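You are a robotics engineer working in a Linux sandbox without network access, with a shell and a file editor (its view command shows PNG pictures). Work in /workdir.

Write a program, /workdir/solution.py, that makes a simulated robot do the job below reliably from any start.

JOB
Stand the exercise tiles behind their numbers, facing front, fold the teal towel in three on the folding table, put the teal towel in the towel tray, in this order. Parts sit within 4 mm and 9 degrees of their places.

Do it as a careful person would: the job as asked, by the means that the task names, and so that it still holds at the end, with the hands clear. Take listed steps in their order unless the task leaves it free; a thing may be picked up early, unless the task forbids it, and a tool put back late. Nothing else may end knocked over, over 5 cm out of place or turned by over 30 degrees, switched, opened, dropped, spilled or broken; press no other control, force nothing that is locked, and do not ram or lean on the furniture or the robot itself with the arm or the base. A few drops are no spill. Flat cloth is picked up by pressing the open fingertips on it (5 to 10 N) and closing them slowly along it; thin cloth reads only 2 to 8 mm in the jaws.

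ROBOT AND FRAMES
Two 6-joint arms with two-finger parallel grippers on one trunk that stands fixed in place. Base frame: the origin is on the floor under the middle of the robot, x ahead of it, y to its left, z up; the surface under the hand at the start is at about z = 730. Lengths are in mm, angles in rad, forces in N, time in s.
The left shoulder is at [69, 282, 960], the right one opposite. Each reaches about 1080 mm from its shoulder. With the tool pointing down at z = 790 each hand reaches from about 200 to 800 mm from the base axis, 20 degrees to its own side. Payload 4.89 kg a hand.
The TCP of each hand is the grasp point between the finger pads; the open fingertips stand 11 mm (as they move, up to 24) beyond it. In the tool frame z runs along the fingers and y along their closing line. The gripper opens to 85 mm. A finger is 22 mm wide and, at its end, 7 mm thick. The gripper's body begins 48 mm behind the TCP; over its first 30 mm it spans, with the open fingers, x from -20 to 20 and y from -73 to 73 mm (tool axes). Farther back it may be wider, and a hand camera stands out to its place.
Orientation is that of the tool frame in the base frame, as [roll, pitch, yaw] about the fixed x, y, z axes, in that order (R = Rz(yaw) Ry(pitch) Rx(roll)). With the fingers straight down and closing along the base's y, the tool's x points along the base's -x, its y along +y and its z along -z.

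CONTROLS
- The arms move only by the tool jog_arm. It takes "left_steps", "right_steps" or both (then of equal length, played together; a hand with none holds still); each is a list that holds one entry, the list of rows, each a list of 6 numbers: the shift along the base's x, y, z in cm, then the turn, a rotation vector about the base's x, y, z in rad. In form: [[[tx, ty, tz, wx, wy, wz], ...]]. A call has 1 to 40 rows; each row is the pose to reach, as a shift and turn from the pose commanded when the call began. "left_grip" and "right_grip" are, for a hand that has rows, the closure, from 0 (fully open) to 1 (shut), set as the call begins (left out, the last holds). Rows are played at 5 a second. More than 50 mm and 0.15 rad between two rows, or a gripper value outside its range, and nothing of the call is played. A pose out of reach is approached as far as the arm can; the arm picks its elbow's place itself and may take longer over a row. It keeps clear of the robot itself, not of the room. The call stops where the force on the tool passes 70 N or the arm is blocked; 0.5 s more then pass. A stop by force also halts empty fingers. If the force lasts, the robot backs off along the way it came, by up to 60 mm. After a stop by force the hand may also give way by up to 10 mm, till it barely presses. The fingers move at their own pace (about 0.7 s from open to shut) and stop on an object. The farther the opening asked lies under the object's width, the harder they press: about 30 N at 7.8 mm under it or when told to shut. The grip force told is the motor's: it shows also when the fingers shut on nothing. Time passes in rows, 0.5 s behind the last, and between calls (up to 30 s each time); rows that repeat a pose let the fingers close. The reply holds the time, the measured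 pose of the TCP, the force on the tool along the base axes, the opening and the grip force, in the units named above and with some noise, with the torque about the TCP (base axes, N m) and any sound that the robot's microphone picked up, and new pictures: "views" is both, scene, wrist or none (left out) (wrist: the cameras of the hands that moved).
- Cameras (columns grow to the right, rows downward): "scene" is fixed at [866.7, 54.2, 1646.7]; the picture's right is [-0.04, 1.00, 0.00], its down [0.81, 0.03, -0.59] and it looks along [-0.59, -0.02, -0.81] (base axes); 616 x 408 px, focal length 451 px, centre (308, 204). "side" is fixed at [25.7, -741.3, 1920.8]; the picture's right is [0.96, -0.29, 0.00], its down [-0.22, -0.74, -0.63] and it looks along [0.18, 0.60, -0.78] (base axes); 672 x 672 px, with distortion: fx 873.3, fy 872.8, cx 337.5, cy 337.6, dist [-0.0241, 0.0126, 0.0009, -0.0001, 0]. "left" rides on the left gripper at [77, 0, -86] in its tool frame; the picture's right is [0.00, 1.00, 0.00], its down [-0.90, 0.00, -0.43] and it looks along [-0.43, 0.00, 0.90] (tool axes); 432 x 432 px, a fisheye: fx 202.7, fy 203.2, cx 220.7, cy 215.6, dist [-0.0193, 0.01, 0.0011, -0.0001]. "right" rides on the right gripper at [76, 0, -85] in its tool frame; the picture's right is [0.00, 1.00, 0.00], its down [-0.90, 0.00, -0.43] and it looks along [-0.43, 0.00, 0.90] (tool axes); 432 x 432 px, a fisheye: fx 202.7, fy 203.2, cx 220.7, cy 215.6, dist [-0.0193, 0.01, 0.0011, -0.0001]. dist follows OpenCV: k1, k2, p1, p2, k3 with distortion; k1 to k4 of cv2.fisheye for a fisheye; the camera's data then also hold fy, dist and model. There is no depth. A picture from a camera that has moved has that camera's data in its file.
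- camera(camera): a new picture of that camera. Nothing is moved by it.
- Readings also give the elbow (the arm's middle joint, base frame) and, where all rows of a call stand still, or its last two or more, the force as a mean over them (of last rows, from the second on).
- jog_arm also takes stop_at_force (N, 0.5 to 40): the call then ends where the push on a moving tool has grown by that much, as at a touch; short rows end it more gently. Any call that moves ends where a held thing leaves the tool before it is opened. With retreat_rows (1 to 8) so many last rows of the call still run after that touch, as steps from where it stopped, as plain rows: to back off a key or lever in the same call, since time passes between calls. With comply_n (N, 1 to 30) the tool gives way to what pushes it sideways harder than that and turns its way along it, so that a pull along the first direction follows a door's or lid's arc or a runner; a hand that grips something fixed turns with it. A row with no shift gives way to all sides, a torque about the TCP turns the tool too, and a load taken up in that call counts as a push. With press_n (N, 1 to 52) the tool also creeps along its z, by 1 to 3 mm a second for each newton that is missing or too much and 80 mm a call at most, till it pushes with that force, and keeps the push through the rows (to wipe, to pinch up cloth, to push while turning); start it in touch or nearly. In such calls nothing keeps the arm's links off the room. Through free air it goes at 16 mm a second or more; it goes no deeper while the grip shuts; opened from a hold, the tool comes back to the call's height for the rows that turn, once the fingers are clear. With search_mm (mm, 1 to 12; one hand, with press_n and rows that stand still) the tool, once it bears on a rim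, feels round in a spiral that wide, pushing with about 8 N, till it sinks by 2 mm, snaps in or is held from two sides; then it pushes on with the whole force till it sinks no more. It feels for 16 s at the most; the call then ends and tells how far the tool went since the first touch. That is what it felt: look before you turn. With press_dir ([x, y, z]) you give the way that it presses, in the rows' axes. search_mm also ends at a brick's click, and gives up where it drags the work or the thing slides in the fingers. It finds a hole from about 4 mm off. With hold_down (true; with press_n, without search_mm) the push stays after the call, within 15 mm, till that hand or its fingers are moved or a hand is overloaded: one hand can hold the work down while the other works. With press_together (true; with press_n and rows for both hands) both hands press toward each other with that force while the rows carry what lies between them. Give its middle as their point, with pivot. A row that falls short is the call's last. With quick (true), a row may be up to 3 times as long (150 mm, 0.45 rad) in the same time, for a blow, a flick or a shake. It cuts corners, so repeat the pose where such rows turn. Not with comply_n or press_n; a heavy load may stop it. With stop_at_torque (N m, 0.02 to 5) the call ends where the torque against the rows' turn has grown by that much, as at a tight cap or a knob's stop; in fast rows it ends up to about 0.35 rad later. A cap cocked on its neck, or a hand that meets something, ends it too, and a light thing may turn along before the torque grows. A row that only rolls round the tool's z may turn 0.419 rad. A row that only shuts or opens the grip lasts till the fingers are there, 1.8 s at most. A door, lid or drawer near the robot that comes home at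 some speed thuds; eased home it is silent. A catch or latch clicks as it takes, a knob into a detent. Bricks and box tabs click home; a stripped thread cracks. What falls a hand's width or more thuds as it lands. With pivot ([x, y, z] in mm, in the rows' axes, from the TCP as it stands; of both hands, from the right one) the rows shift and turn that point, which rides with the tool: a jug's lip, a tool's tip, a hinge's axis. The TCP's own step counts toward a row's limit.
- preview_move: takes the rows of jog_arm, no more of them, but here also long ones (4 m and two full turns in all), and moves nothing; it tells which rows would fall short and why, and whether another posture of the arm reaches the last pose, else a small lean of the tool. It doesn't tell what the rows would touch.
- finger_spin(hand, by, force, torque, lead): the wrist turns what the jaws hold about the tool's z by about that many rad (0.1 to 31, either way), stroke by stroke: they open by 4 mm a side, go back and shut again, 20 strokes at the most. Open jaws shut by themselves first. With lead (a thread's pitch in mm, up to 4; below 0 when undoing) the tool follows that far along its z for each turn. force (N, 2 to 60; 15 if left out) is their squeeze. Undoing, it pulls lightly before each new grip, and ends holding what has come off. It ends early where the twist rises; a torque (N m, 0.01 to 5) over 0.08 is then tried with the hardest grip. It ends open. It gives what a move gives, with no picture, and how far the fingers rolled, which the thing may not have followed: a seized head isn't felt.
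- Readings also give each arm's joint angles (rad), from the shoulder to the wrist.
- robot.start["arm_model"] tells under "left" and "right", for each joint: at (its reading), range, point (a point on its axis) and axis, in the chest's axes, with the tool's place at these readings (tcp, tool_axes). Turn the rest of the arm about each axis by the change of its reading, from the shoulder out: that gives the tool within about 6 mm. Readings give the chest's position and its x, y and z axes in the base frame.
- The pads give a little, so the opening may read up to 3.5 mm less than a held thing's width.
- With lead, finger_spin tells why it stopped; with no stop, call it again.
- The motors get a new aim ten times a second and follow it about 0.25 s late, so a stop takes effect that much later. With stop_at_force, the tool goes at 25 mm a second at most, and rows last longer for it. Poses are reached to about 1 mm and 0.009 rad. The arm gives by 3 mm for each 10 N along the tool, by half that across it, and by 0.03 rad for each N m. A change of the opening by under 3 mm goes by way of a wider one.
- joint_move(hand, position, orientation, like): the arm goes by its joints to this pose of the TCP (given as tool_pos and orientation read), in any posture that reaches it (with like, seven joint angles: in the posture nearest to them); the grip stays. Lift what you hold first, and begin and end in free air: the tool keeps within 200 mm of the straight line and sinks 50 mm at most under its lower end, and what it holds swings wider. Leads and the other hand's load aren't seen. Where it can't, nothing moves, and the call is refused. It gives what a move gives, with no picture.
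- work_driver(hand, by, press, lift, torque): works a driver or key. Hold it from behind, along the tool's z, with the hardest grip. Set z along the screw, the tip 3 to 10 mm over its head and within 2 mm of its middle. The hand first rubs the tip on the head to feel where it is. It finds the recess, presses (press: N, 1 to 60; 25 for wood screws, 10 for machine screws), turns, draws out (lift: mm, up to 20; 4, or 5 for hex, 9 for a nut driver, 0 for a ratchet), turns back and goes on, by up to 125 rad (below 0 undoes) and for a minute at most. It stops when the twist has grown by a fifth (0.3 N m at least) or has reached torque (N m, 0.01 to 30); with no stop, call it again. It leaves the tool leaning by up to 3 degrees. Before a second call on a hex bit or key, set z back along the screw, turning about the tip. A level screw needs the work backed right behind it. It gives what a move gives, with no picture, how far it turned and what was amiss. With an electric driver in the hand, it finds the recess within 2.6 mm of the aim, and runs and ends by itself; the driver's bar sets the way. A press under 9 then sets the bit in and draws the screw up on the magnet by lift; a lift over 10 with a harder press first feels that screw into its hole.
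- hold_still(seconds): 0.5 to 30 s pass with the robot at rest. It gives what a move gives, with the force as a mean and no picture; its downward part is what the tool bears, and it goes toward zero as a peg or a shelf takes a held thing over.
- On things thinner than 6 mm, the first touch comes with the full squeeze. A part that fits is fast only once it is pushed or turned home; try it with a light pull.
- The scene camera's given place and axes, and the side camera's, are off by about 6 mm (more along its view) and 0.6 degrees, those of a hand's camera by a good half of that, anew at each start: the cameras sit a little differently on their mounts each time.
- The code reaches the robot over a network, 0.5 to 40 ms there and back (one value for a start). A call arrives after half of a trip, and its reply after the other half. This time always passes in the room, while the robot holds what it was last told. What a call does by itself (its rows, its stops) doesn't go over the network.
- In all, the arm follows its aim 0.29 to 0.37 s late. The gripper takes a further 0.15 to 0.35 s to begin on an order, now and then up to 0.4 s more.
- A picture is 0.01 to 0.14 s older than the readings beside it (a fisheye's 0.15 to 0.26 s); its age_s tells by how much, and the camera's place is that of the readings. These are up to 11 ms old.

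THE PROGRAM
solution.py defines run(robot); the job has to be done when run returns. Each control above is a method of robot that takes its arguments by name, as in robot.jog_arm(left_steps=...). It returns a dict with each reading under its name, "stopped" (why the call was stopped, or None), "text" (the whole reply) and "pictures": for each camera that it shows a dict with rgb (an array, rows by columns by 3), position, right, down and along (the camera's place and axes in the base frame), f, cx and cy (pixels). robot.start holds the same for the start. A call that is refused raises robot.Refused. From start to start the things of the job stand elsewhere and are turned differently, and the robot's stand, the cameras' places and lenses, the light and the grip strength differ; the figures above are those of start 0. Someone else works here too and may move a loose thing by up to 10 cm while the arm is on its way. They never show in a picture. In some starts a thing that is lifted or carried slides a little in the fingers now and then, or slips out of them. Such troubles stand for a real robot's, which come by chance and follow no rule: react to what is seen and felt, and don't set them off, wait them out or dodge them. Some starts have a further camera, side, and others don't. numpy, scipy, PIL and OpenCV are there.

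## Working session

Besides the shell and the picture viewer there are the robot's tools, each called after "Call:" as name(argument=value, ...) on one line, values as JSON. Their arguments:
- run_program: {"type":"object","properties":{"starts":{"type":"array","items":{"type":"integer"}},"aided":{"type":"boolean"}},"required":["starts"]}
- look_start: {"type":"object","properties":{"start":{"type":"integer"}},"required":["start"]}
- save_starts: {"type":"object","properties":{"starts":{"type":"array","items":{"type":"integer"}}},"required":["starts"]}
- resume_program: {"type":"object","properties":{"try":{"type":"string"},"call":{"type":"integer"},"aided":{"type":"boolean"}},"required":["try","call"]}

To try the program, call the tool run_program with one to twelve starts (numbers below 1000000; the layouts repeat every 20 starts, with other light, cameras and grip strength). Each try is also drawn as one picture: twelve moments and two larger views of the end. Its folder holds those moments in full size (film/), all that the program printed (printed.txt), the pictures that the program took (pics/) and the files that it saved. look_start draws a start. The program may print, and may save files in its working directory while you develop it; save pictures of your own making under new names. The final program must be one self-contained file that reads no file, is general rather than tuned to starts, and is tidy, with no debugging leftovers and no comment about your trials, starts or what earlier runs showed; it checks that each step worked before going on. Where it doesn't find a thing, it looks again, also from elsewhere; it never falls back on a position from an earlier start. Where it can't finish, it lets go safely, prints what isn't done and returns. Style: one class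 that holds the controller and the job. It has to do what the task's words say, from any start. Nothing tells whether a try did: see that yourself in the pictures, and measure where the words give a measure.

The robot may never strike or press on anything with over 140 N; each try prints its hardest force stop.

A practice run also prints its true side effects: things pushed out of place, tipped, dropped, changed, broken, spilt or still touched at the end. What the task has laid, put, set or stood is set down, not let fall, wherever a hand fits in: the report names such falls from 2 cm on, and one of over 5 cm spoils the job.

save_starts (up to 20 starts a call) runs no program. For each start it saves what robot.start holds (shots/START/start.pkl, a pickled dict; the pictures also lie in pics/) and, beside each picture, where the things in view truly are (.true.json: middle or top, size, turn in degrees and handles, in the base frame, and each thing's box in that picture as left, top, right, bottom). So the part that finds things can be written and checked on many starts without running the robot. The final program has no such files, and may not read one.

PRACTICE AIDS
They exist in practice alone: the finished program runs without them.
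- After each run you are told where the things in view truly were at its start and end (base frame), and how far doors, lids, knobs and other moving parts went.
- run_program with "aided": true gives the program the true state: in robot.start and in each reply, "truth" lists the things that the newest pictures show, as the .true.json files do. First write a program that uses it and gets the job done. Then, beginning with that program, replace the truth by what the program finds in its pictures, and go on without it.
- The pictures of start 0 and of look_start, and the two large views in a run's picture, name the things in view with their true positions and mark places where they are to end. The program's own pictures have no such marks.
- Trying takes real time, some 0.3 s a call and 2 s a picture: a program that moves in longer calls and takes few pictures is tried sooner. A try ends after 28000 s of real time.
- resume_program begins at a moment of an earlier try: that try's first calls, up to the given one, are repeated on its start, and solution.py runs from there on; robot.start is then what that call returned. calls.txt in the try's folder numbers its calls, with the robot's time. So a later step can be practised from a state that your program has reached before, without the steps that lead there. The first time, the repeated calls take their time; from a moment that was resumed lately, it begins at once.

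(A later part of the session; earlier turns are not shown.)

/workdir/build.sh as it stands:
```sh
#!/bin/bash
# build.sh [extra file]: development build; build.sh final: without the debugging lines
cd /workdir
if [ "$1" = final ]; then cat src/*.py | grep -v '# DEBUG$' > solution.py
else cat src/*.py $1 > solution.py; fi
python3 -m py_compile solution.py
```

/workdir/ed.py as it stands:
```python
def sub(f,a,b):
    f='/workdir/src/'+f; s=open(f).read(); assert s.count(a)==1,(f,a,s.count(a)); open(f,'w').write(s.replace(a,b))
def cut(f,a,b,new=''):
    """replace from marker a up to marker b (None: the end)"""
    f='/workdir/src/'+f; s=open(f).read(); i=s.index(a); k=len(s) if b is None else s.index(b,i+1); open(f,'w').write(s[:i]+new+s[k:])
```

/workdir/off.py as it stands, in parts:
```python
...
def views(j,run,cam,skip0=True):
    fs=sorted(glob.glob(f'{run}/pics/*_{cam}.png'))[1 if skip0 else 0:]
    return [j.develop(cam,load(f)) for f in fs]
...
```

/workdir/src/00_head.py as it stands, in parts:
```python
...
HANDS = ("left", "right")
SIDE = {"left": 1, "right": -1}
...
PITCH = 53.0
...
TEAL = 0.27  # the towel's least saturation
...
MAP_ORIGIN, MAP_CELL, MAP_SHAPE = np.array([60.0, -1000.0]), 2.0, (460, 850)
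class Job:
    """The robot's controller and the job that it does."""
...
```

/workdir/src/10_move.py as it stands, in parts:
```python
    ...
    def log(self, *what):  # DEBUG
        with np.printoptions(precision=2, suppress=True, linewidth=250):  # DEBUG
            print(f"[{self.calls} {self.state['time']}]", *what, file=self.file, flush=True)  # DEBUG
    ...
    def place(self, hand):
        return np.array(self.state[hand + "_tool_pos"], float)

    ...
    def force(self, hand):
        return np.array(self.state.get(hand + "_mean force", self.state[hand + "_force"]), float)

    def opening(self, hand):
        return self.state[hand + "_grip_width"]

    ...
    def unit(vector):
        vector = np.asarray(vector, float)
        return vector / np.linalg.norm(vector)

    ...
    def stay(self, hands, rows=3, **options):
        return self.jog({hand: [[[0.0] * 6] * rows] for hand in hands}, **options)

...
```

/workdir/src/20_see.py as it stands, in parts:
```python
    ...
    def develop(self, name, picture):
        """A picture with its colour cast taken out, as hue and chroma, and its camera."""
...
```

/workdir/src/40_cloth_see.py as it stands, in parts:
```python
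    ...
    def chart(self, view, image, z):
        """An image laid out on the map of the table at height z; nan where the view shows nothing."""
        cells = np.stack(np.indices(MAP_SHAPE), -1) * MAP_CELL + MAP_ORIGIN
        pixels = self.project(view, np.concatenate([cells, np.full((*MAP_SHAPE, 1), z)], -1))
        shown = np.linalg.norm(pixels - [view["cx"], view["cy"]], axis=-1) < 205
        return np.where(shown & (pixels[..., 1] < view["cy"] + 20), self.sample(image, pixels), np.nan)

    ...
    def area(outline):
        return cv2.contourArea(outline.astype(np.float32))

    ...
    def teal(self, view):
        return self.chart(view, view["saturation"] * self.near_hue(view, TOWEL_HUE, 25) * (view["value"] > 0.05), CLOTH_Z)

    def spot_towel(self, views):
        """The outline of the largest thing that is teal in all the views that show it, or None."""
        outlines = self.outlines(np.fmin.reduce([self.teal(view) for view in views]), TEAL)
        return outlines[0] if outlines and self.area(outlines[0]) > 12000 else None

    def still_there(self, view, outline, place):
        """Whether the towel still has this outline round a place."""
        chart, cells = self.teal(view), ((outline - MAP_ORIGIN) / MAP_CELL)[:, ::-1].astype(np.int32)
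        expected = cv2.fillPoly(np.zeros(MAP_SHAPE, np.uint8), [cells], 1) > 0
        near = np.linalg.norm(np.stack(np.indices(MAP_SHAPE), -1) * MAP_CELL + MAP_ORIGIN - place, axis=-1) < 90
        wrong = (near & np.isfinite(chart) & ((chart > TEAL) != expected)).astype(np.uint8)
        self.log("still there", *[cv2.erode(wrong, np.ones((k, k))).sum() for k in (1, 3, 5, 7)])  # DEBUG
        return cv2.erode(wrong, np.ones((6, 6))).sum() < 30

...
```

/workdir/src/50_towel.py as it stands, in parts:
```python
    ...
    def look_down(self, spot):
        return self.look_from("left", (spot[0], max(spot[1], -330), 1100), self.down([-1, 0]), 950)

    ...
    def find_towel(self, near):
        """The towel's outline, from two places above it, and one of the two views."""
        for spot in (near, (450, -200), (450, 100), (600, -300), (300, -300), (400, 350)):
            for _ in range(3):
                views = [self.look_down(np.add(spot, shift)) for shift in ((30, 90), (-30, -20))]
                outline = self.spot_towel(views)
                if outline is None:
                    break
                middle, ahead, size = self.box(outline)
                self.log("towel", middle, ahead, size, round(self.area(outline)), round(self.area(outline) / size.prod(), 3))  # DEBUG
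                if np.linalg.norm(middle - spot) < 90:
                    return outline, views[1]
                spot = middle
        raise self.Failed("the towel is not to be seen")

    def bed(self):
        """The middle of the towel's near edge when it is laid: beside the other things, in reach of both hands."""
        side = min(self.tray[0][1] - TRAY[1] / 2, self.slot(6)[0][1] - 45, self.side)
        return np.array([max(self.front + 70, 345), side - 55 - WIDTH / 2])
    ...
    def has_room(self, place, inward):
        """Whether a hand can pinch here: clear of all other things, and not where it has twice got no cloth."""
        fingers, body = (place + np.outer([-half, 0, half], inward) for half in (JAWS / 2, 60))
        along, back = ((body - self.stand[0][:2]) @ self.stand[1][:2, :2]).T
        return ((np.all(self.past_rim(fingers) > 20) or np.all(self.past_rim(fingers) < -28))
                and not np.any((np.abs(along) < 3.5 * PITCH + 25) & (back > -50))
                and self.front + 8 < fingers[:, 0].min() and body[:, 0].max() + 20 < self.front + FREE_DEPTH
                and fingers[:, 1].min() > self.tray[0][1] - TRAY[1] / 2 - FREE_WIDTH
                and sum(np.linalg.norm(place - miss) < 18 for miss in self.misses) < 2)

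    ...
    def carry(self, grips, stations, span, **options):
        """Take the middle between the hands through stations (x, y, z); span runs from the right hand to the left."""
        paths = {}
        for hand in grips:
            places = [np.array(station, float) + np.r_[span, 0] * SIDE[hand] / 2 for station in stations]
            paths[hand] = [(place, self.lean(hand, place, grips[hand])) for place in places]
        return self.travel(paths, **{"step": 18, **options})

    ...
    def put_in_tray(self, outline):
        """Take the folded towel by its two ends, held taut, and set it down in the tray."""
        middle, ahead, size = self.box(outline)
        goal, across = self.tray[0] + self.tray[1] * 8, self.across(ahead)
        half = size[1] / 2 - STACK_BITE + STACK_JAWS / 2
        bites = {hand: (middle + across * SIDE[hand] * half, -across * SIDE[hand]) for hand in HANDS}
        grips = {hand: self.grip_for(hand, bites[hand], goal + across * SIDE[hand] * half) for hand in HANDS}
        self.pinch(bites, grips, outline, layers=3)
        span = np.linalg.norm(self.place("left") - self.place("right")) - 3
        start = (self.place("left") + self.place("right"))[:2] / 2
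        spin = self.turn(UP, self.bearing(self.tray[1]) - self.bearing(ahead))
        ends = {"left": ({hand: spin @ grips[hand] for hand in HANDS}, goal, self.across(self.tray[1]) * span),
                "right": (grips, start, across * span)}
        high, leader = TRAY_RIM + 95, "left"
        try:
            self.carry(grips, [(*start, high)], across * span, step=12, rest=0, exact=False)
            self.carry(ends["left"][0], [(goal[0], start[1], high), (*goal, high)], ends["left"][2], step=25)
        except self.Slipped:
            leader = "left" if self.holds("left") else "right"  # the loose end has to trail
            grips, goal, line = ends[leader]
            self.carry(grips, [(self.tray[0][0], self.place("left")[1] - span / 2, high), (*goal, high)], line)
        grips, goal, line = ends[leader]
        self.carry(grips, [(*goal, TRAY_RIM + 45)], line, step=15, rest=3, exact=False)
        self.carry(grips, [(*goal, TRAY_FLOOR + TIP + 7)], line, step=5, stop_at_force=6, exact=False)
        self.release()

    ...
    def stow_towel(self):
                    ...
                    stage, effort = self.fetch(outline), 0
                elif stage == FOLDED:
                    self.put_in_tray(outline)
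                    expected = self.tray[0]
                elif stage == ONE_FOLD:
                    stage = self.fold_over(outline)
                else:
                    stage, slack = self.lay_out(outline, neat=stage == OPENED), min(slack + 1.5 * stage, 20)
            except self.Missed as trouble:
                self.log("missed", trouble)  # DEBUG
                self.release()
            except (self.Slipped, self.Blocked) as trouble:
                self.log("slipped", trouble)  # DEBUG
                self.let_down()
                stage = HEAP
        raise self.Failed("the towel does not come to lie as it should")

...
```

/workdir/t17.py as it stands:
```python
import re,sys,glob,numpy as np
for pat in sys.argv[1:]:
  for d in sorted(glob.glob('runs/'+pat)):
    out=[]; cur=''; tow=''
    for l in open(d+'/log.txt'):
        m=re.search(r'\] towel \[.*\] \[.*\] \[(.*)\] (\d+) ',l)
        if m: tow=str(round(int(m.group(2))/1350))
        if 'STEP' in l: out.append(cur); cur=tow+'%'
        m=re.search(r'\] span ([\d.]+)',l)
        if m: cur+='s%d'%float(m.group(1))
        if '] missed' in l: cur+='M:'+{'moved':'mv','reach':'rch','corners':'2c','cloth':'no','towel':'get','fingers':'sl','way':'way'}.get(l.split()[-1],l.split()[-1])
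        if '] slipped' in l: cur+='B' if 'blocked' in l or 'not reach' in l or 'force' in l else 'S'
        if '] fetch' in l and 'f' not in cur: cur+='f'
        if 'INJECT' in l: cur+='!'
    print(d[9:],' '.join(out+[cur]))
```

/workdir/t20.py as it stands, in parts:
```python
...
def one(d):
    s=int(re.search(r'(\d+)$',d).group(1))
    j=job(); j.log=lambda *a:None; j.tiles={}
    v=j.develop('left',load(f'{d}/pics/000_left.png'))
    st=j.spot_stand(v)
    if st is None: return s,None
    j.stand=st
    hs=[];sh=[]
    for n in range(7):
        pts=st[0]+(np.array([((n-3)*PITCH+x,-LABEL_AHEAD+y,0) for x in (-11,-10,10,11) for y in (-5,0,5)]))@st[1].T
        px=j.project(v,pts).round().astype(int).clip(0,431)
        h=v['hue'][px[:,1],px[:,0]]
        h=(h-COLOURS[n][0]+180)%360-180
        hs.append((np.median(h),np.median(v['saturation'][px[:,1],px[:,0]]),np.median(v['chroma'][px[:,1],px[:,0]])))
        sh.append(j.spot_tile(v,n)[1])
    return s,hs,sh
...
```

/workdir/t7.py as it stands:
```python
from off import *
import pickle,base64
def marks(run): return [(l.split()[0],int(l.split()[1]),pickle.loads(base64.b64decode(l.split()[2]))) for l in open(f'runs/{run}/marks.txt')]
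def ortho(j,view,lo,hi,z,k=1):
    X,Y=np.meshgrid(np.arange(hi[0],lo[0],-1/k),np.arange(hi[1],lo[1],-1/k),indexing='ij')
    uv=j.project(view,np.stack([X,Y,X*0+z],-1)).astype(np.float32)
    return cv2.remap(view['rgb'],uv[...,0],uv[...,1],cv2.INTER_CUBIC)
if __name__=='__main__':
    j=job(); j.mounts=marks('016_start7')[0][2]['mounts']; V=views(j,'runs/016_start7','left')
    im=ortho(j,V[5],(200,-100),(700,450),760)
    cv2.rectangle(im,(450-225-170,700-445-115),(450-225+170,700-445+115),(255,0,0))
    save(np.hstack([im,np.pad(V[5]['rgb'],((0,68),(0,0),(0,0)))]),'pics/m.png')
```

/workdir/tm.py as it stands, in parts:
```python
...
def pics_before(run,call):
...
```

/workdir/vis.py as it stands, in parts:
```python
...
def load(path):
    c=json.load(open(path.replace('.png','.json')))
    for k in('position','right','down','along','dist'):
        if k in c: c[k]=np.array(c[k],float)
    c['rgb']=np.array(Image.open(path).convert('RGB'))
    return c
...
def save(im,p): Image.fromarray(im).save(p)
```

```bash
cd /workdir; python3 t17.py '035_*' | cut -c1-500
```

```text
start1  32%!S 30%s379 54%s234 42%f 44%S 43%s231 38%s218 33%f 45%s215 54%s268 67% 34%M:rch 34%M:rch 34%M:rch 34%M:rch 34%M:rch 34%M:rch 34%M:rch 34%M:rch 34%M:rch 34%M:rch 34%M:rch 34%M:rch 34%M:rch 34%f 30%s295 36%s281 37%s271 39%f 32%s316 61%s256 40%s261 40%f 38%s312 39%s296 42%s193 53%s285 30%f 35%s436 98%s265
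start13  32%s221 58%!S 17%s361 59%s264 66%s267 67% 34% 33%
start18  32%!S 31%s342 68%s337 70%B 44%f 41%s465 33%B 35%s364 44%f 48%s489 57%s277 61%s253 65%s260 66% 35% 34%
start3  32%s222 62%!S 41%s428 98%s271 64%s267 67% 35% 35%
start4  32%s231 63%s268!S 18%s228 34%f 59%s249 63%s270 68% 30%s285 35%f 21%s349 51%s315 68%s317 84%s265 64%s265 67% 35% 35%
start5  32%s218 64%s268 67%!M:sl 50%s298 45%f 57%s273 63%s269 67% 34% 34%
start6  32%s225 61%s267 67%! 40%s284 37%f 35%s338 75%s271 49%f 50%f 42%s464 59%s265 63%s262 67% 34% 33%
start9  32%s233 63%s263 67% 35%! 30%f 31%s272 34%s274 35%s267 35%f 32%s388 33%s251 62%s268 67% 34% 34%
```

```bash
cd /workdir && C='s/F\[[^]]*\]//g; s/  */ /g'; grep -A8 "STEP 10 " runs/035_start1/log.txt | sed "$C" | cut -c1-200; grep -B3 "STEP 10 " runs/035_start1/log.txt | head -2| cut -c1-200; echo; grep -B7 -A4 "slipped.*force\|slipped.*blocked" runs/035_start18/log.txt | sed 's/  */ /g' | cut -c1-290
```

```text
[266 583.3] STEP 10 stage 2 effort 3 slack 9.5
[266 583.3] corners ([335.0, -405.0], 0.3) ([640.0, -408.0], 0.2) ([643.0, -110.0], 0.3) ([336.0, -110.0], 0.8) [3.2, 8.7, 8.7]
[267 583.3] preview every row is in reach
[268 586.9] jog l [ 346.9 -124.6 943.8] w46.3 g0.0 r [ 348.8 -390.4 945.3] w46.4 g0.0 
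[269 589.0] jog l [ 349. -123.6 823.2] w46.3 g0.0 r [ 345.8 -391. 824.4] w46.4 g0.1 
[270 589.0] look left
[270 589.0] still there 54 0 0 0
[271 592.7] jog l [ 347.8 -126.2 764.2] w46.3 g0.1 r [ 348.7 -390.9 763.1] w46.4 g0.1 
[272 595.4] jog l [ 348.5 -126.4 754.1] w46.6 g1.7 r [ 348.4 -390.9 755.8] w47.1 g0.2 
[266 583.3] towel [ 487. -260.] [1. 0.] [310. 300.] 90142 0.969
[266 583.3] flap 144.0 [310. 300.] 0.4172175

[108 249.4] jog l [317.8 -91.9 823.4] F[ 0.34 -0.38 -0.11] w46.2 g0.1 r [ 327.5 -386.3 822.8] F[0.56 0.23 0. ] w46.0 g0.0 
[109 249.4] look left
[109 249.4] still there 67 2 0 0
[110 253.4] jog l [316.1 -86.9 762.2] F[ 0.14 0.01 -0.27] w46.2 g0.0 r [ 326.2 -390. 764.1] F[ 0.52 -0.01 -0.05] w46.0 g0.0 
[111 256.1] jog l [316.6 -87.3 754.5] F[-0.23 1.16 4.53] w46.4 g0.5 r [ 326.2 -389.9 754.3] F[-0.24 -0.05 3.96] w46.0 g0.4 
[112 258.2] jog l [318. -87.8 756.6] F[2.39 0.49 7.57] w24.0 g1.7 r [ 326.5 -388.8 756.3] F[0.66 3.6 7.54] w23.5 g1.1 
[113 259.3] jog l [318.8 -88.8 759.3] F[ 0.9 -0.8 5.4] w5.8 g17.7 r [ 326.4 -389. 757.3] F[0.9 0.5 0.2] w5.5 g4.0 stopped in row 1 (right hand): the force on the tool passed its limit at 70 N (the readings are from after the stop); the commanded pose is now the me stops so far: 1, the hard
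[113 259.3] slipped stopped in row 1 (right hand): the force on the tool passed its limit at 70 N (the readings are from after the stop); the commanded pose is now the measured one
[114 262.5] jog l [319.9 -89.1 760.3] F[ 0.07 -0.04 0.78] w34.2 g0.0 stops so far: 1, the hardest at 70 N
[115 267.8] jog l [ 448.4 544.1 1059.7] F[-0.6 0.4 0.5] w34.2 g0.0 stops so far: 1, the hardest at 70 N
[116 276.6] jog r [ 426.9 8.3 1312.4] F[0.5 1.2 0.1] w5.1 g2.5 stops so far: 1, the hardest at 70 N
[117 283.7] jog r [ 426.6 -471.7 768.6] F[ 0.25 -0.25 -0.12] w5.1 g2.6 stops so far: 1, the hardest at 70 N
--
[186 423.4] jog l [327.3 -39.6 821.7] F[ 0.13 -0.26 -0.49] w46.1 g0.0 r [ 336. -501.1 825.4] F[ 0.39 -0.04 -0.3 ] w46.1 g0.0 stops so far: 1, the hardest at 70 N
[187 423.4] look left
[187 423.4] still there 159 68 29 7
[188 427.3] jog l [330.4 -33.9 765.4] F[-0.31 -0.13 0.06] w46.1 g0.1 r [ 336.9 -501.4 765.6] F[-0.17 -0.32 -0.07] w46.1 g0.1 stops so far: 1, the hardest at 70 N
[189 430.0] jog l [330.5 -33.9 754.2] F[0.25 0.49 3.77] w46.8 g1.1 r [ 336.8 -501.7 752.5] F[-0.24 0.06 2.96] w46.2 g0.8 stops so far: 1, the hardest at 70 N
[190 432.8] jog l [331.2 -34.4 756.8] F[ 2.06 -0.28 7.58] w23.1 g1.6 r [ 337.2 -501.7 754.9] F[-0.68 -0.91 6.63] w22.9 g0.1 stops so far: 1, the hardest at 70 N
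[191 434.6] jog l [331.3 -34.2 758.1] F[-1.2 0.1 2.2] w3.8 g26.9 r [ 337.3 -502. 755.1] F[-4.7 4.4 27.1] w6.7 g12.4 stopped in row 1 (right hand): the force on the tool passed its limit at 70 N (the readings are from after the stop); the commanded pose is now the me stops so far: 2, the ha
[191 434.6] slipped stopped in row 1 (right hand): the force on the tool passed its limit at 70 N (the readings are from after the stop); the commanded pose is now the measured one
[192 436.7] jog l [331.2 -34.3 757.2] F[-0.32 0.04 1.39] w34.4 g0.0 stops so far: 2, the hardest at 70 N
[193 441.9] jog l [ 450.1 537.6 1056.4] F[-0.5 -0.1 -0.1] w34.4 g0.0 stops so far: 2, the hardest at 70 N
[194 450.6] jog r [ 412.2 -64.9 1327.7] F[ 0.3 0.6 -0.9] w6.7 g12.8 stops so far: 2, the hardest at 70 N
[195 458.5] jog r [ 425.6 -470.9 770.5] F[ 0.57 -0.13 -0.23] w6.7 g12.7 stops so far: 2, the hardest at 70 N
```

```bash
cd /workdir && C='s/F\[[^]]*\]//g; s/  */ /g'; grep -A9 "STEP 11 " runs/035_start1/log.txt | sed "$C" | cut -c1-220; grep -B3 "STEP 11 " runs/035_start1/log.txt | head -2| cut -c1-200; grep "] hang" runs/035_start18/log.txt | sed -n '4p;6p' | cut -c1-220; python3 t23.py 4 035_start18:3,6 035_start4:5,6 035_start6:3,6,7 035_start9:4
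```

```text
[284 624.2] STEP 11 stage 3 effort 4 slack 9.5
[285 628.3] jog l [ 420.8 173.5 1014.8] w34.1 g0.0 
[286 628.3] look left
[286 628.3] tray? [345. 174.] [1. 0.] [234. 336.] 0.9833892958892959
[286 628.3] tray (array([345., 174.]), array([1., 0.])) front 191.0
[286 628.3] no room
[286 628.3] missed the towel lies out of the hands' reach
[287 630.0] jog l [ 420.9 173.5 1014.8] w34.1 g0.0 r [ 452.1 -560.9 1058.4] w33.9 g0.0 
[288 630.9] jog l [ 420.9 173.5 1014.8] w34.1 g0.1 r [ 452.1 -561. 1058.4] w33.9 g0.1 
[289 630.9] snap released ([[492, -403, 743], [488, -112, 740], [631, -112, 742], [635, -399, 746]], 754.0, 0.35)
[284 624.2]   look left
[284 624.2] towel [ 557.74 -258.05] [1.   0.02] [157.88 306.42] 45930 0.949
[78 182.8] hang [ 278.    -30.47 1218.  ] {'left': (array([531.66,  27.89]), array([ 0.47, -0.88])), 'right': (array([338.13, -59.76]), array([ 0.51, -0.86]))} 65.63372275744281 208.45428469401762
[104 243.1] hang [ 278.    -30.47 1218.  ] {'left': (array([564.29,  20.34]), array([-0.91,  0.4 ])), 'right': (array([ 626.83, -220.67]), array([-1.  , -0.05]))} -14.545822571666967 244.99952709806828
```

View /workdir/pics/m.png

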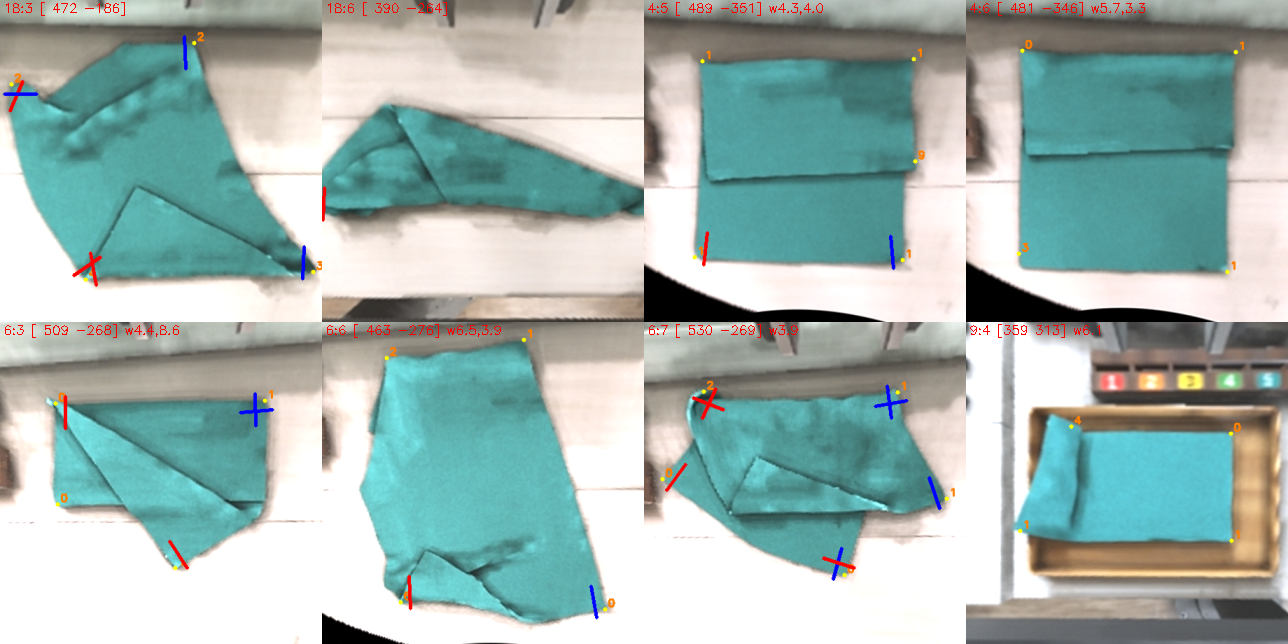

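```bash
cd /workdir && grep -l "passed its limit" runs/0[12]*/log.txt runs/03*/log.txt | tr '\n' ' '; echo; grep -h "passed its limit" runs/02[0-7]*/log.txt | grep jog | cut -c1-200 | head; echo pinches $(cat runs/02[0-7]*/log.txt runs/03*/log.txt | grep -c "snap pinched"); python3 - <<'E'
from tm import *
r='035_start4'; j=job(); M={m[0]:m for m in marks(r)}; name,call,K=M['step6']; vars(j).update(K)
V=[j.develop('left',load(f)) for f in pics_before(r,call)[-2:]]
ims=[]
for v in V:
    c=j.teal(v); s=np.s_[110:170,370:440]
    ims.append(cv2.resize(np.nan_to_num(c[s],nan=1.0)[::-1,::-1].clip(0,1)*255,None,fx=5,fy=5,interpolation=cv2.INTER_NEAREST).astype(np.uint8))
    dark=v['rgb'].max(-1)<14; rr=np.hypot(*(np.indices(dark.shape)-np.array([v['cy'],v['cx']])[:,None,None]))
    print(v['cx'],v['cy'],[round(dark[(rr>a)&(rr<a+2)].mean(),2) for a in range(196,222,2)])
save(np.repeat(np.hstack(ims)[...,None],3,2),'pics/m.png')
rs=[]
for d in sorted(glob.glob('shots/2*')):
    v=load(d+'/pics/000_left.png'); dark=v['rgb'].max(-1)<20; rr=np.hypot(*(np.indices(dark.shape)-np.array([v['cy'],v['cx']])[:,None,None]))
    dark[216:]=False; rs.append([a for a in range(190,240) if dark[:216][((rr>a)&(rr<a+1))[:216]].mean()>0.1][0])
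print(np.percentile(rs,[0,5,50,100]))
E
```

```text
runs/012_start9/log.txt runs/035_start18/log.txt 
pinches 404
220.7 215.6 [np.float64(0.0), np.float64(0.0), np.float64(0.0), np.float64(0.0), np.float64(0.0), np.float64(0.0), np.float64(0.0), np.float64(0.0), np.float64(0.0), np.float64(0.0), np.float64(0.0), np.float64(0.0), np.float64(0.0)]
220.7 215.6 [np.float64(0.0), np.float64(0.0), np.float64(0.0), np.float64(0.0), np.float64(0.0), np.float64(0.0), np.float64(0.0), np.float64(0.0), np.float64(0.0), np.float64(0.0), np.float64(0.0), np.float64(0.0), np.float64(0.0)]
[225. 226. 227. 228.]
```

View /workdir/pics/m.png

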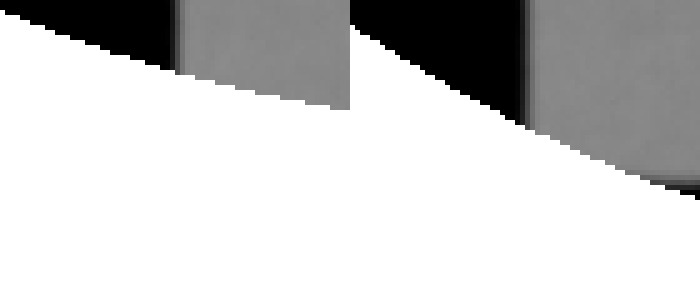

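```bash
cd /workdir && cat > /tmp/ed2.py <<'E'
from ed import *
F='50_towel.py'
sub('40_cloth_see.py','''axis=-1) < 205''','''axis=-1) < 208''')
cut('40_cloth_see.py','    def spot_towel','    def still_there','''    def spot_towel(self, views):
        """The outline of the largest thing that is teal in all the views that show it, or None; and where they cut it."""
        chart = np.fmin.reduce([self.teal(view) for view in views])
        outlines = self.outlines(chart, TEAL)
        if not outlines or self.area(outlines[0]) < 12000:
            return None, None
        unseen = cv2.dilate(np.isnan(chart).astype(np.uint8), np.ones((7, 7)))
        cut = unseen[tuple(((outlines[0] - MAP_ORIGIN) / MAP_CELL).astype(int).T)] > 0
        return outlines[0], outlines[0][cut]

''')
sub(F,'''                outline = self.spot_towel(views)
''','''                outline, cut = self.spot_towel(views)
''')
sub(F,'''                if np.linalg.norm(middle - spot) < 90:
                    return outline, views[1]
''','''                if np.linalg.norm(middle - spot) < 90:
                    for _ in range(2):
                        if len(cut):
                            self.log("cut", cut[len(cut) // 2], len(cut))  # DEBUG
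                            views.append(self.look_down((middle + 2 * cut[len(cut) // 2]) / 3))
                            outline, cut = self.spot_towel(views)
                    return outline, views[1]
''')
sub(F,'3.5 * PITCH + 25','3.5 * PITCH + 6')
sub(F,'''            except self.Missed as trouble:
''','''            except self.Unreachable:
                self.log("missed reach")  # DEBUG
                effort = np.inf
            except self.Missed as trouble:
''')
sub(F,'''            self.carry(grips, [(self.tray[0][0], self.place("left")[1] - span / 2, high), (*goal, high)], line)
''','''            short = goal - self.unit(line) * SIDE[leader] * 100
            self.carry(grips, [(self.tray[0][0], self.place("left")[1] - span / 2, high), (*short, high)], line)
''')
E
PYTHONPATH=. python3 /tmp/ed2.py; cat mk.sh; cat > x7.py <<'E'
def run(robot):
    j = Job(robot)
    press = dict(press_n=7, press_dir=[0, 0, -1])
    print(j.state["right_orientation"], j.state["left_orientation"], j.state["right_joint angles"])
    for o in (23, 18, 13, 9, 5, 0):
        s = j.stay(HANDS, 3, opening=o, **press)
        print(o, *[(j.place(h).round(1), j.force(h).round(1), j.opening(h), j.state[h + "_grasp_force"]) for h in ("right",)], (s or "")[:80])
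E
./build.sh x7.py
```

```text
#!/bin/bash
# mk.sh script run markname [nth]: dev build with a mark embedded as BLOB
cd /workdir
B=$(grep "^$3 " runs/$2/marks.txt | sed -n "${4:-1}p")
echo "$B" | cut -d' ' -f1,2
(cat xlib.py; echo "BLOB='$(echo "$B" | cut -d' ' -f3)'"; cat $1) > /tmp/x.py
./build.sh /tmp/x.py
```

Call:
resume_program(try="035_start18", call=111)

```text
start 18: the program ran to its end; ended at 274 s after 6 calls; force stops 2, the hardest at 70 N; side effects: gym towel is still touched; picture: runs/036_start18/film.png
truly, at the start (base frame, mm): exercise stand middle [527.0, 274.0, 743.0], turned -93.0 degrees; exercise tile middle [620.0, 202.0, 777.0], turned -90.0 degrees; exercise tile middle [620.0, 96.0, 777.0], turned -90.0 degrees; exercise tile middle [620.0, 414.0, 777.0], turned -90.0 degrees; exercise tile middle [620.0, 149.0, 777.0], turned -90.0 degrees; exercise tile middle [620.0, 361.0, 777.0], turned -90.0 degrees; exercise tile middle [620.0, 255.0, 777.0], turned -90.0 degrees; exercise tile middle [620.0, 308.0, 777.0], turned -90.0 degrees; teal towel middle [351.0, -101.0, 750.0], its own corners [[349.0, -127.0, 733.0], [418.0, -203.0, 737.0], [436.0, 19.0, 743.0], [172.0, -41.0, 733.0]], 33% lying open; folding table top [585.0, -245.0, 730.0], turned -90.0 degrees; towel tray top [345.0, 275.0, 735.0], turned -90.0 degrees; tile holder middle [616.0, 255.0, 743.0], turned -90.0 degrees; thumb nut middle [529.0, 555.0, 737.0], turned -90.0 degrees; thumb nut middle [475.0, 555.0, 737.0], turned -90.0 degrees; thumb nut middle [583.0, 555.0, 737.0], turned -90.0 degrees; towel tray middle [345.0, 275.0, 745.0], turned -90.0 degrees
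truly, at the end (base frame, mm): exercise stand middle [527.0, 274.0, 743.0], turned -93.0 degrees; exercise tile middle [620.0, 202.0, 777.0], turned -90.0 degrees; exercise tile middle [620.0, 96.0, 777.0], turned -90.0 degrees; exercise tile middle [620.0, 414.0, 777.0], turned -90.0 degrees; exercise tile middle [620.0, 149.0, 777.0], turned -90.0 degrees; exercise tile middle [620.0, 361.0, 777.0], turned -90.0 degrees; exercise tile middle [620.0, 255.0, 777.0], turned -90.0 degrees; exercise tile middle [620.0, 308.0, 777.0], turned -90.0 degrees; teal towel middle [439.0, -169.0, 737.0], its own corners [[566.0, 40.0, 736.0], [604.0, -202.0, 733.0], [326.0, -405.0, 746.0], [428.0, -142.0, 739.0]], 71% lying open; folding table top [585.0, -245.0, 730.0], turned -90.0 degrees; towel tray top [345.0, 275.0, 735.0], turned -90.0 degrees; folded grey shorts middle [363.0, -763.0, 738.0], turned -91.0 degrees; folded grey shorts middle [371.0, -760.0, 754.0], turned -89.0 degrees; stopwatch middle [601.0, -630.0, 739.0], turned -82.0 degrees; towel tray middle [345.0, 275.0, 745.0], turned -90.0 degrees; tape measure middle [628.0, -710.0, 739.0], turned -96.0 degrees
[-3.142, 0.472, 1.524] [3.14, 0.0, 1.742] [0.021, 0.321, 0.0, 2.717, 3.004, 2.04, 1.648]
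23 (array([ 326.1, -389.3,  756.1]), array([-1.3,  1.8,  7.6]), 23.8, 1.5) 
18 (array([ 326.3, -389.4,  756.3]), array([0.9, 1.2, 6.7]), 17.6, 0.4) 
13 (array([ 326.5, -389.1,  756.4]), array([ 2.4, -0.5,  2.8]), 12.4, 0.7) stopped in row 1 (right hand): the force on the tool passed its limit at 70 N (t
9 (array([ 327.3, -388.8,  756.5]), array([-0.1,  0.5,  7.6]), 8.4, 0.1) 
5 (array([ 327.1, -388.8,  756.6]), array([-0.7,  2.6,  8.1]), 4.7, 8.6) stopped in row 3 (right hand): the force on the tool passed its limit at 70 N (t
0 (array([ 327. , -388.8,  756.5]), array([-0.5, -0.2,  6.5]), 4.7, 8.3)
```

```bash
cd /workdir; ls; ls src keep; wc -l src/*; cat build.sh
```

```text
__pycache__
build.sh
crop.py
devlib.py
e1.py
e2.py
e3.py
e4.py
e5.py
e6.py
ed.py
empty.py
inhand.py
inj.py
keep
last.sh
layouts.py
lg.sh
mk.sh
mont.py
off.py
pics
plans.py
runs
shots
solution.py
src
start0
summ.py
t1.py
t10.py
t11.py
t12.py
t13.py
t14.py
t15.py
t16.py
t17.py
t18.py
t19.py
t2.py
t20.py
t21.py
t22.py
t23.py
t24.py
t25.py
t3.py
t4.py
t5.py
t6.py
t7.py
t8.py
t9.py
tl.py
tm.py
vis.py
x1.py
x2.py
x3.py
x4.py
x5.py
x6.py
x7.py
xlib.py
keep:
final_028.py
src_026
src_034

src:
00_head.py
10_move.py
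20_see.py
30_tiles.py
40_cloth_see.py
50_towel.py
60_main.py
   64 src/00_head.py
  226 src/10_move.py
  235 src/20_see.py
  235 src/30_tiles.py
  121 src/40_cloth_see.py
  350 src/50_towel.py
   32 src/60_main.py
 1263 total
#!/bin/bash
# build.sh [extra file]: development build; build.sh final: without the debugging lines
cd /workdir
if [ "$1" = final ]; then cat src/*.py | grep -v '# DEBUG$' > solution.py
else cat src/*.py $1 > solution.py; fi
python3 -m py_compile solution.py
```

```bash
cd /workdir; cat src/00_head.py src/10_move.py src/60_main.py
```

```text
"""Stand the exercise tiles behind their numbers, fold the towel in three, put it in its tray.

Lengths are in mm and forces in N, in the robot's base frame.
"""
import contextlib
import itertools
import re

import cv2
import numpy as np
from scipy.ndimage import gaussian_filter1d, map_coordinates, maximum_filter1d, minimum_filter1d
from scipy.optimize import least_squares
from scipy.spatial.transform import Rotation

STEPS = {"tiles": "stand the tiles behind their numbers", "fold": "fold the towel in three",
         "tray": "put the towel in the tray"}
HANDS = ("left", "right")
SIDE = {"left": 1, "right": -1}
UP = np.array([0.0, 0.0, 1.0])
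TABLE_Z = 730.0
CLEAR = TABLE_Z + 135  # a hand this high passes over all that stands on the table

# Left arm: its base axis at shoulder height; the wrist's offsets back from the TCP, sideways and inward.
SHOULDER = np.array([60.0, 420.0, 960.0])
WRIST = (242.0, 133.0, 100.0)

# Gripper, in its tool frame.
CAMERA_AT = np.array([77.0, 0.0, -86.0])
FULL_OPENING = 85.0
TIP = 24.0

# Tiles and stand. Their frames: x along the row from 1 to 7, y to the back, z up.
COLOURS = (  # hue, its spread, least saturation, least chroma
    (3, 13, 0.38, 0.22), (26, 12, 0.42, 0.25), (56, 16, 0.3, 0.25), (122, 22, 0.26, 0.11),
    (182, 22, 0.28, 0.12), (221, 22, 0.28, 0.12), (267, 22, 0.28, 0.12))
TILE = np.array([45.0, 8.0, 74.0])
PITCH = 53.0
STAND_TOP = TABLE_Z + 26.0
SLOT_DEPTH = 16.0
LABEL = np.array([31.0, 20.0])
LABEL_AHEAD = 20.3
TILE_Z = STAND_TOP - SLOT_DEPTH + TILE[2] / 2

# Towel and tray.
TOWEL_HUE, WOOD_HUE = 182, 33
TEAL = 0.27  # the towel's least saturation
LENGTH, WIDTH = 450.0, 300.0
BITE, JAWS = 36.0, 46.0  # a pinch at an edge: the cloth that it takes in, and its opening
STACK_BITE, STACK_JAWS = 46.0, 56.0  # the same for three layers
SHORT_SPAN = WIDTH + 20  # hands that get farther apart hold more than a short edge
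MARGIN = 14.0  # from a corner to the pinch
CLOTH_Z = TABLE_Z + 4
HEAP, OPENED, ONE_FOLD, FOLDED = range(4)
FREE_DEPTH, FREE_WIDTH = 465.0, 690.0  # the clear part of the table, from its near edge and from the tray
TRAY, TRAY_RIM, TRAY_FLOOR = np.array([230.0, 340.0]), TABLE_Z + 30, TABLE_Z + 5
MAP_ORIGIN, MAP_CELL, MAP_SHAPE = np.array([60.0, -1000.0]), 2.0, (460, 850)


class Job:
    """The robot's controller and the job that it does."""

    class Failed(Exception):
        """A step cannot be finished."""

    class Blocked(Failed):
        """A move was stopped or fell short."""

    class Missed(Exception):
        """A grasp did not come about; the hands may open where they are."""

    class Unreachable(Missed):
        """A grasp was not tried, as there is no room for it."""

    class Slipped(Exception):
        """What a hand held has left it."""

    def __init__(self, robot):
        self.robot = robot
        self.state = robot.start
        self.mounts = {hand: np.zeros(6) for hand in HANDS}
        self.stand = None
        self.tiles = {}
        self.tray = self.front = None
        self.side = np.inf
        self.misses = []
        self.done = set()
        self.calls, self.file = 0, open("log.txt", "w")  # DEBUG

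    def log(self, *what):  # DEBUG
        with np.printoptions(precision=2, suppress=True, linewidth=250):  # DEBUG
            print(f"[{self.calls} {self.state['time']}]", *what, file=self.file, flush=True)  # DEBUG
 # DEBUG
    def snap(self, name, camera="scene"):  # DEBUG
        if not self.robot.start.get("truth"):  # DEBUG
            return  # DEBUG
        self.calls += 1  # DEBUG
        truth = self.robot.camera(camera=camera).get("truth", [])  # DEBUG
        self.log("snap", name, *[(np.array(t["own_corners"]).astype(int).tolist(), t["top_z"], t["lies_open"]) for t in truth if t["name"] == "teal towel"])  # DEBUG
 # DEBUG
    def mark(self, name):  # DEBUG
        import pickle, base64  # DEBUG
        keep = {k: v for k, v in vars(self).items() if k not in ("robot", "state", "file", "mask", "truth")}  # DEBUG
        open("marks.txt", "a").write(f"{name} {self.calls} {base64.b64encode(pickle.dumps(keep)).decode()}\n")  # DEBUG
        self.log("mark", name)  # DEBUG
 # DEBUG
    # ------------------------------------------------------------------ arms

    def place(self, hand):
        return np.array(self.state[hand + "_tool_pos"], float)

    def axes(self, hand):
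        return Rotation.from_euler("xyz", self.state[hand + "_orientation"]).as_matrix()

    def force(self, hand):
        return np.array(self.state.get(hand + "_mean force", self.state[hand + "_force"]), float)

    def opening(self, hand):
        return self.state[hand + "_grip_width"]

    def holds(self, hand):
        """Whether the fingers stand shut on something; they are never left this narrow on nothing."""
        return 1.0 < self.opening(hand) < 21

    @staticmethod
    def unit(vector):
        vector = np.asarray(vector, float)
        return vector / np.linalg.norm(vector)

    @staticmethod
    def across(ahead):
        return np.array([-ahead[1], ahead[0]])

    @staticmethod
    def turn(axis, degrees):
        return Rotation.from_rotvec(np.asarray(axis, float) * np.radians(degrees)).as_matrix()

    @classmethod
    def down(cls, camera_side):
        """Tool axes with the fingers straight down and the camera on this side."""
        x = cls.unit([camera_side[0], camera_side[1], 0.0])
        return np.stack([x, np.cross(-UP, x), -UP], axis=1)

    @staticmethod
    def bearing(vector):
        return np.degrees(np.arctan2(vector[1], vector[0]))

    @staticmethod
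    def reach(hand, place):
        return np.asarray(place, float) - SHOULDER * [1, SIDE[hand], 1]

    @classmethod
    def heading(cls, hand, place, axes):
        """The camera's bearing, counted without a jump over the range in which the wrist can roll, and that roll."""
        wrist = cls.reach(hand, place) - axes[:, 2] * WRIST[0]
        arm = cls.bearing(wrist) + SIDE[hand] * np.degrees(np.arcsin(min(WRIST[1] / np.hypot(*wrist[:2]), 1)))
        roll = (cls.bearing(axes[:, 0]) - arm) % 360 - 180
        return arm + roll, roll

    @classmethod
    def lean(cls, hand, place, axes, about=None):
        """These axes, leant as little as it takes to bring the wrist into the arm's easy reach."""
        reach = cls.reach(hand, place)
        about = cls.unit(np.cross(UP, reach)) if about is None else about
        for degrees in sorted(range(-39, 40, 3), key=abs):
            leant = cls.turn(about, degrees) @ axes
            wrist = reach - leant[:, 2] * WRIST[0]
            out = wrist[0] ** 2 + wrist[1] ** 2 - WRIST[1] ** 2
            if out > 130 ** 2 and 170 < np.hypot(np.sqrt(out) - WRIST[2], wrist[2]) < 780:
                return leant
        return axes

    @staticmethod
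    def rows(poses, base):
        """Poses as rows from a base pose; their turns run on past half a turn without a jump."""
        rows, last = [], np.zeros(3)
        for place, axes in poses:
            turn = Rotation.from_matrix(axes @ base[1].T).as_rotvec()
            other_way = turn * (1 - 2 * np.pi / max(np.linalg.norm(turn), 1e-9))
            last = min(turn, other_way, key=lambda way: np.linalg.norm(way - last))
            rows.append(np.r_[(place - base[0]) / 10, last].tolist())
        return [rows]

    def jog(self, steps, opening=None, **options):
        """One call of jog_arm; the opening is one for all its hands, or one for each."""
        for hand, rows in steps.items():
            options[hand + "_steps"] = rows
            width = opening.get(hand) if isinstance(opening, dict) else opening
            if width is not None:
                options[hand + "_grip"] = float(np.clip(1 - width / FULL_OPENING, 0, 1))
        self.state = self.robot.jog_arm(**options)
        self.calls += 1  # DEBUG
        self.log("  jog", *[f"{h[0]} {self.place(h)} F{self.force(h)} w{self.opening(h)} g{self.state[h + '_grasp_force']}" for h in steps], (self.state["stopped"] or "")[:150], *[l[:170] for l in self.state["text"].split("\n") if "reach" in l or not l.startswith(("left", "right", "chest", "time", "stopped in row"))])  # DEBUG
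        return self.state["stopped"]

    def interpolate(self, paths, step):
        """Each hand's poses, from where it is through its list of (place, axes or None), in rows of step mm."""
        poses = {hand: [(self.place(hand), self.axes(hand))] for hand in paths}
        for goals in zip(*paths.values()):
            legs = {}
            for hand, (place, axes) in zip(paths, goals):
                start, held = poses[hand][-1]
                axes = held if axes is None else axes
                spin = self.heading(hand, place, axes)[0] - self.heading(hand, start, held)[0]
                tilt = Rotation.from_matrix(axes @ (self.turn(UP, spin) @ held).T).as_rotvec()
                legs[hand] = (start, held, np.asarray(place, float) - start, spin, tilt)
            count = int(np.ceil(max(max(np.linalg.norm(shift) / step, 1,
                                        (np.radians(abs(spin)) + np.linalg.norm(tilt)) / 0.14)
                                    for _, _, shift, spin, tilt in legs.values())))
            for hand, (start, held, shift, spin, tilt) in legs.items():
                poses[hand] += [(start + shift * t,
                                 Rotation.from_rotvec(tilt * t).as_matrix() @ self.turn(UP, spin * t) @ held)
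                                for t in np.arange(1, count + 1) / count]
        return poses

    def travel(self, paths, step=40.0, rest=2, exact=True, **options):
        """Take the hands together through their lists of (place, axes or None), step mm a row.

        Returns why the move was stopped, or None.
        """
        poses = self.interpolate(paths, step)
        for hand in paths:
            poses[hand] += poses[hand][-1:] * rest
        for first in range(1, max(map(len, poses.values())), 40):
            stopped = self.jog({hand: self.rows(poses[hand][first:first + 40], poses[hand][first - 1])
                                for hand in paths}, **options)
            if stopped:
                if "stop_at_force" in options and "as much as was asked" in stopped:
                    return stopped
                raise (self.Slipped if "left the tool" in stopped else self.Blocked)(stopped)
        for hand in paths:
            if exact and np.linalg.norm(self.place(hand) - poses[hand][-1][0]) > 10:
                raise self.Blocked(f"the {hand} hand does not reach {poses[hand][-1][0].round()}")
        return None

    def move(self, hand, place, axes=None, **options):
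        return self.travel({hand: [(place, axes)]}, **options)

    def settle(self, hand, place, axes, within=0.6):
        """Move, and correct what the joints leave over."""
        self.move(hand, place, axes)
        for _ in range(4):
            if np.linalg.norm((self.place(hand) - place)[:2]) < within:
                break
            self.move(hand, place, axes, rest=1)

    def fly(self, hand, place, axes, clear, **options):
        """Go to a pose by way of a height at which the hand clears what stands on the table."""
        here, place = self.place(hand), np.asarray(place, float)
        path = [([*here[:2], clear], None)] if here[2] < clear - 3 else []
        if place[2] < clear - 3:
            path.append(([*place[:2], clear], axes))
        self.travel({hand: path + [(place, axes)]}, **options)

    def park(self, hand):
        """Take a hand up and over to its own side, out of the other's way."""
        self.fly(hand, [450, 540 if hand == "left" else -560, 1060], self.down([-1, 0]), 1000, rest=0, exact=False)

    def stay(self, hands, rows=3, **options):
        return self.jog({hand: [[[0.0] * 6] * rows] for hand in hands}, **options)

    def touch(self, hand, place, axes=None, force=4.0, step=5.0, **options):
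        """Go gently toward a place; True if the hand met something on the way."""
        return bool(self.move(hand, place, axes, step=step, rest=1, stop_at_force=force, **options))

    def reaches(self, paths):
        """Whether the arms get to the ends of these lists of poses."""
        poses = self.interpolate(paths, 120)
        steps = {hand + "_steps": self.rows(poses[hand][:0:-3][::-1], poses[hand][0]) for hand in paths}
        self.calls += 1  # DEBUG
        text = self.robot.preview_move(**steps)["text"]
        self.log("  preview", text[:300])  # DEBUG
        last = max(len(rows[0]) for rows in steps.values())
        return not re.search(rf"fall short: row [\d, ]*\b{last} \(", text)

    def look(self, hand):
        self.calls += 1  # DEBUG
        reply = self.robot.camera(camera=hand)
        self.truth = reply.get("truth", [])  # DEBUG
        self.log("  look", hand, *[f"{t['name']} {t.get('own_corners', t['centre'])} {t.get('yaw', '')} {t.get('tilt', '')};" for t in self.truth if t["name"] in getattr(self, "watch", ())])  # DEBUG
        return self.develop(hand, reply["pictures"][hand])

    def look_from(self, hand, eye, axes, clear=CLEAR):
        """A picture with the hand's camera at this place."""
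        place = np.asarray(eye, float) - axes @ CAMERA_AT
        if self.holds(hand):
            clear = max(clear, CLEAR + TILE[2] - TIP)
            place[2] = max(place[2], clear)
        self.fly(hand, place, self.lean(hand, place, axes), clear, rest=3, exact=False)
        return self.look(hand)

    # ------------------------------------------------------------------ the whole job

    def give_up(self):
        """Set down whatever the hands hold, and open them."""
        holding = [hand for hand in HANDS if self.holds(hand)]
        if holding:
            drop = min(self.place(hand)[2] for hand in holding) - TABLE_Z - TIP - 10
            self.travel({hand: [(self.place(hand) - UP * drop, None)] for hand in holding},
                        step=5, stop_at_force=4, exact=False)
            self.release(holding)

    def run(self):
        try:
            self.stand_tiles()
            self.done.add("tiles")
            self.stow_towel()
            self.done.add("tray")
            if self.stray_tiles():
                self.done.discard("tiles")
                self.stand_tiles()
                self.done.add("tiles")
        except (self.Failed, self.Missed, self.Slipped, self.robot.Refused) as trouble:
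            print(f"Stopped: {trouble}.")
        for step in (self.give_up, lambda: self.park("right"), lambda: self.park("left")):
            with contextlib.suppress(self.Failed, self.Slipped, self.robot.Refused):
                step()
        missing = [words for step, words in STEPS.items() if step not in self.done]
        print(f"Not done: {'; '.join(missing)}." if missing else "The job is done.")


def run(robot):
    Job(robot).run()
```

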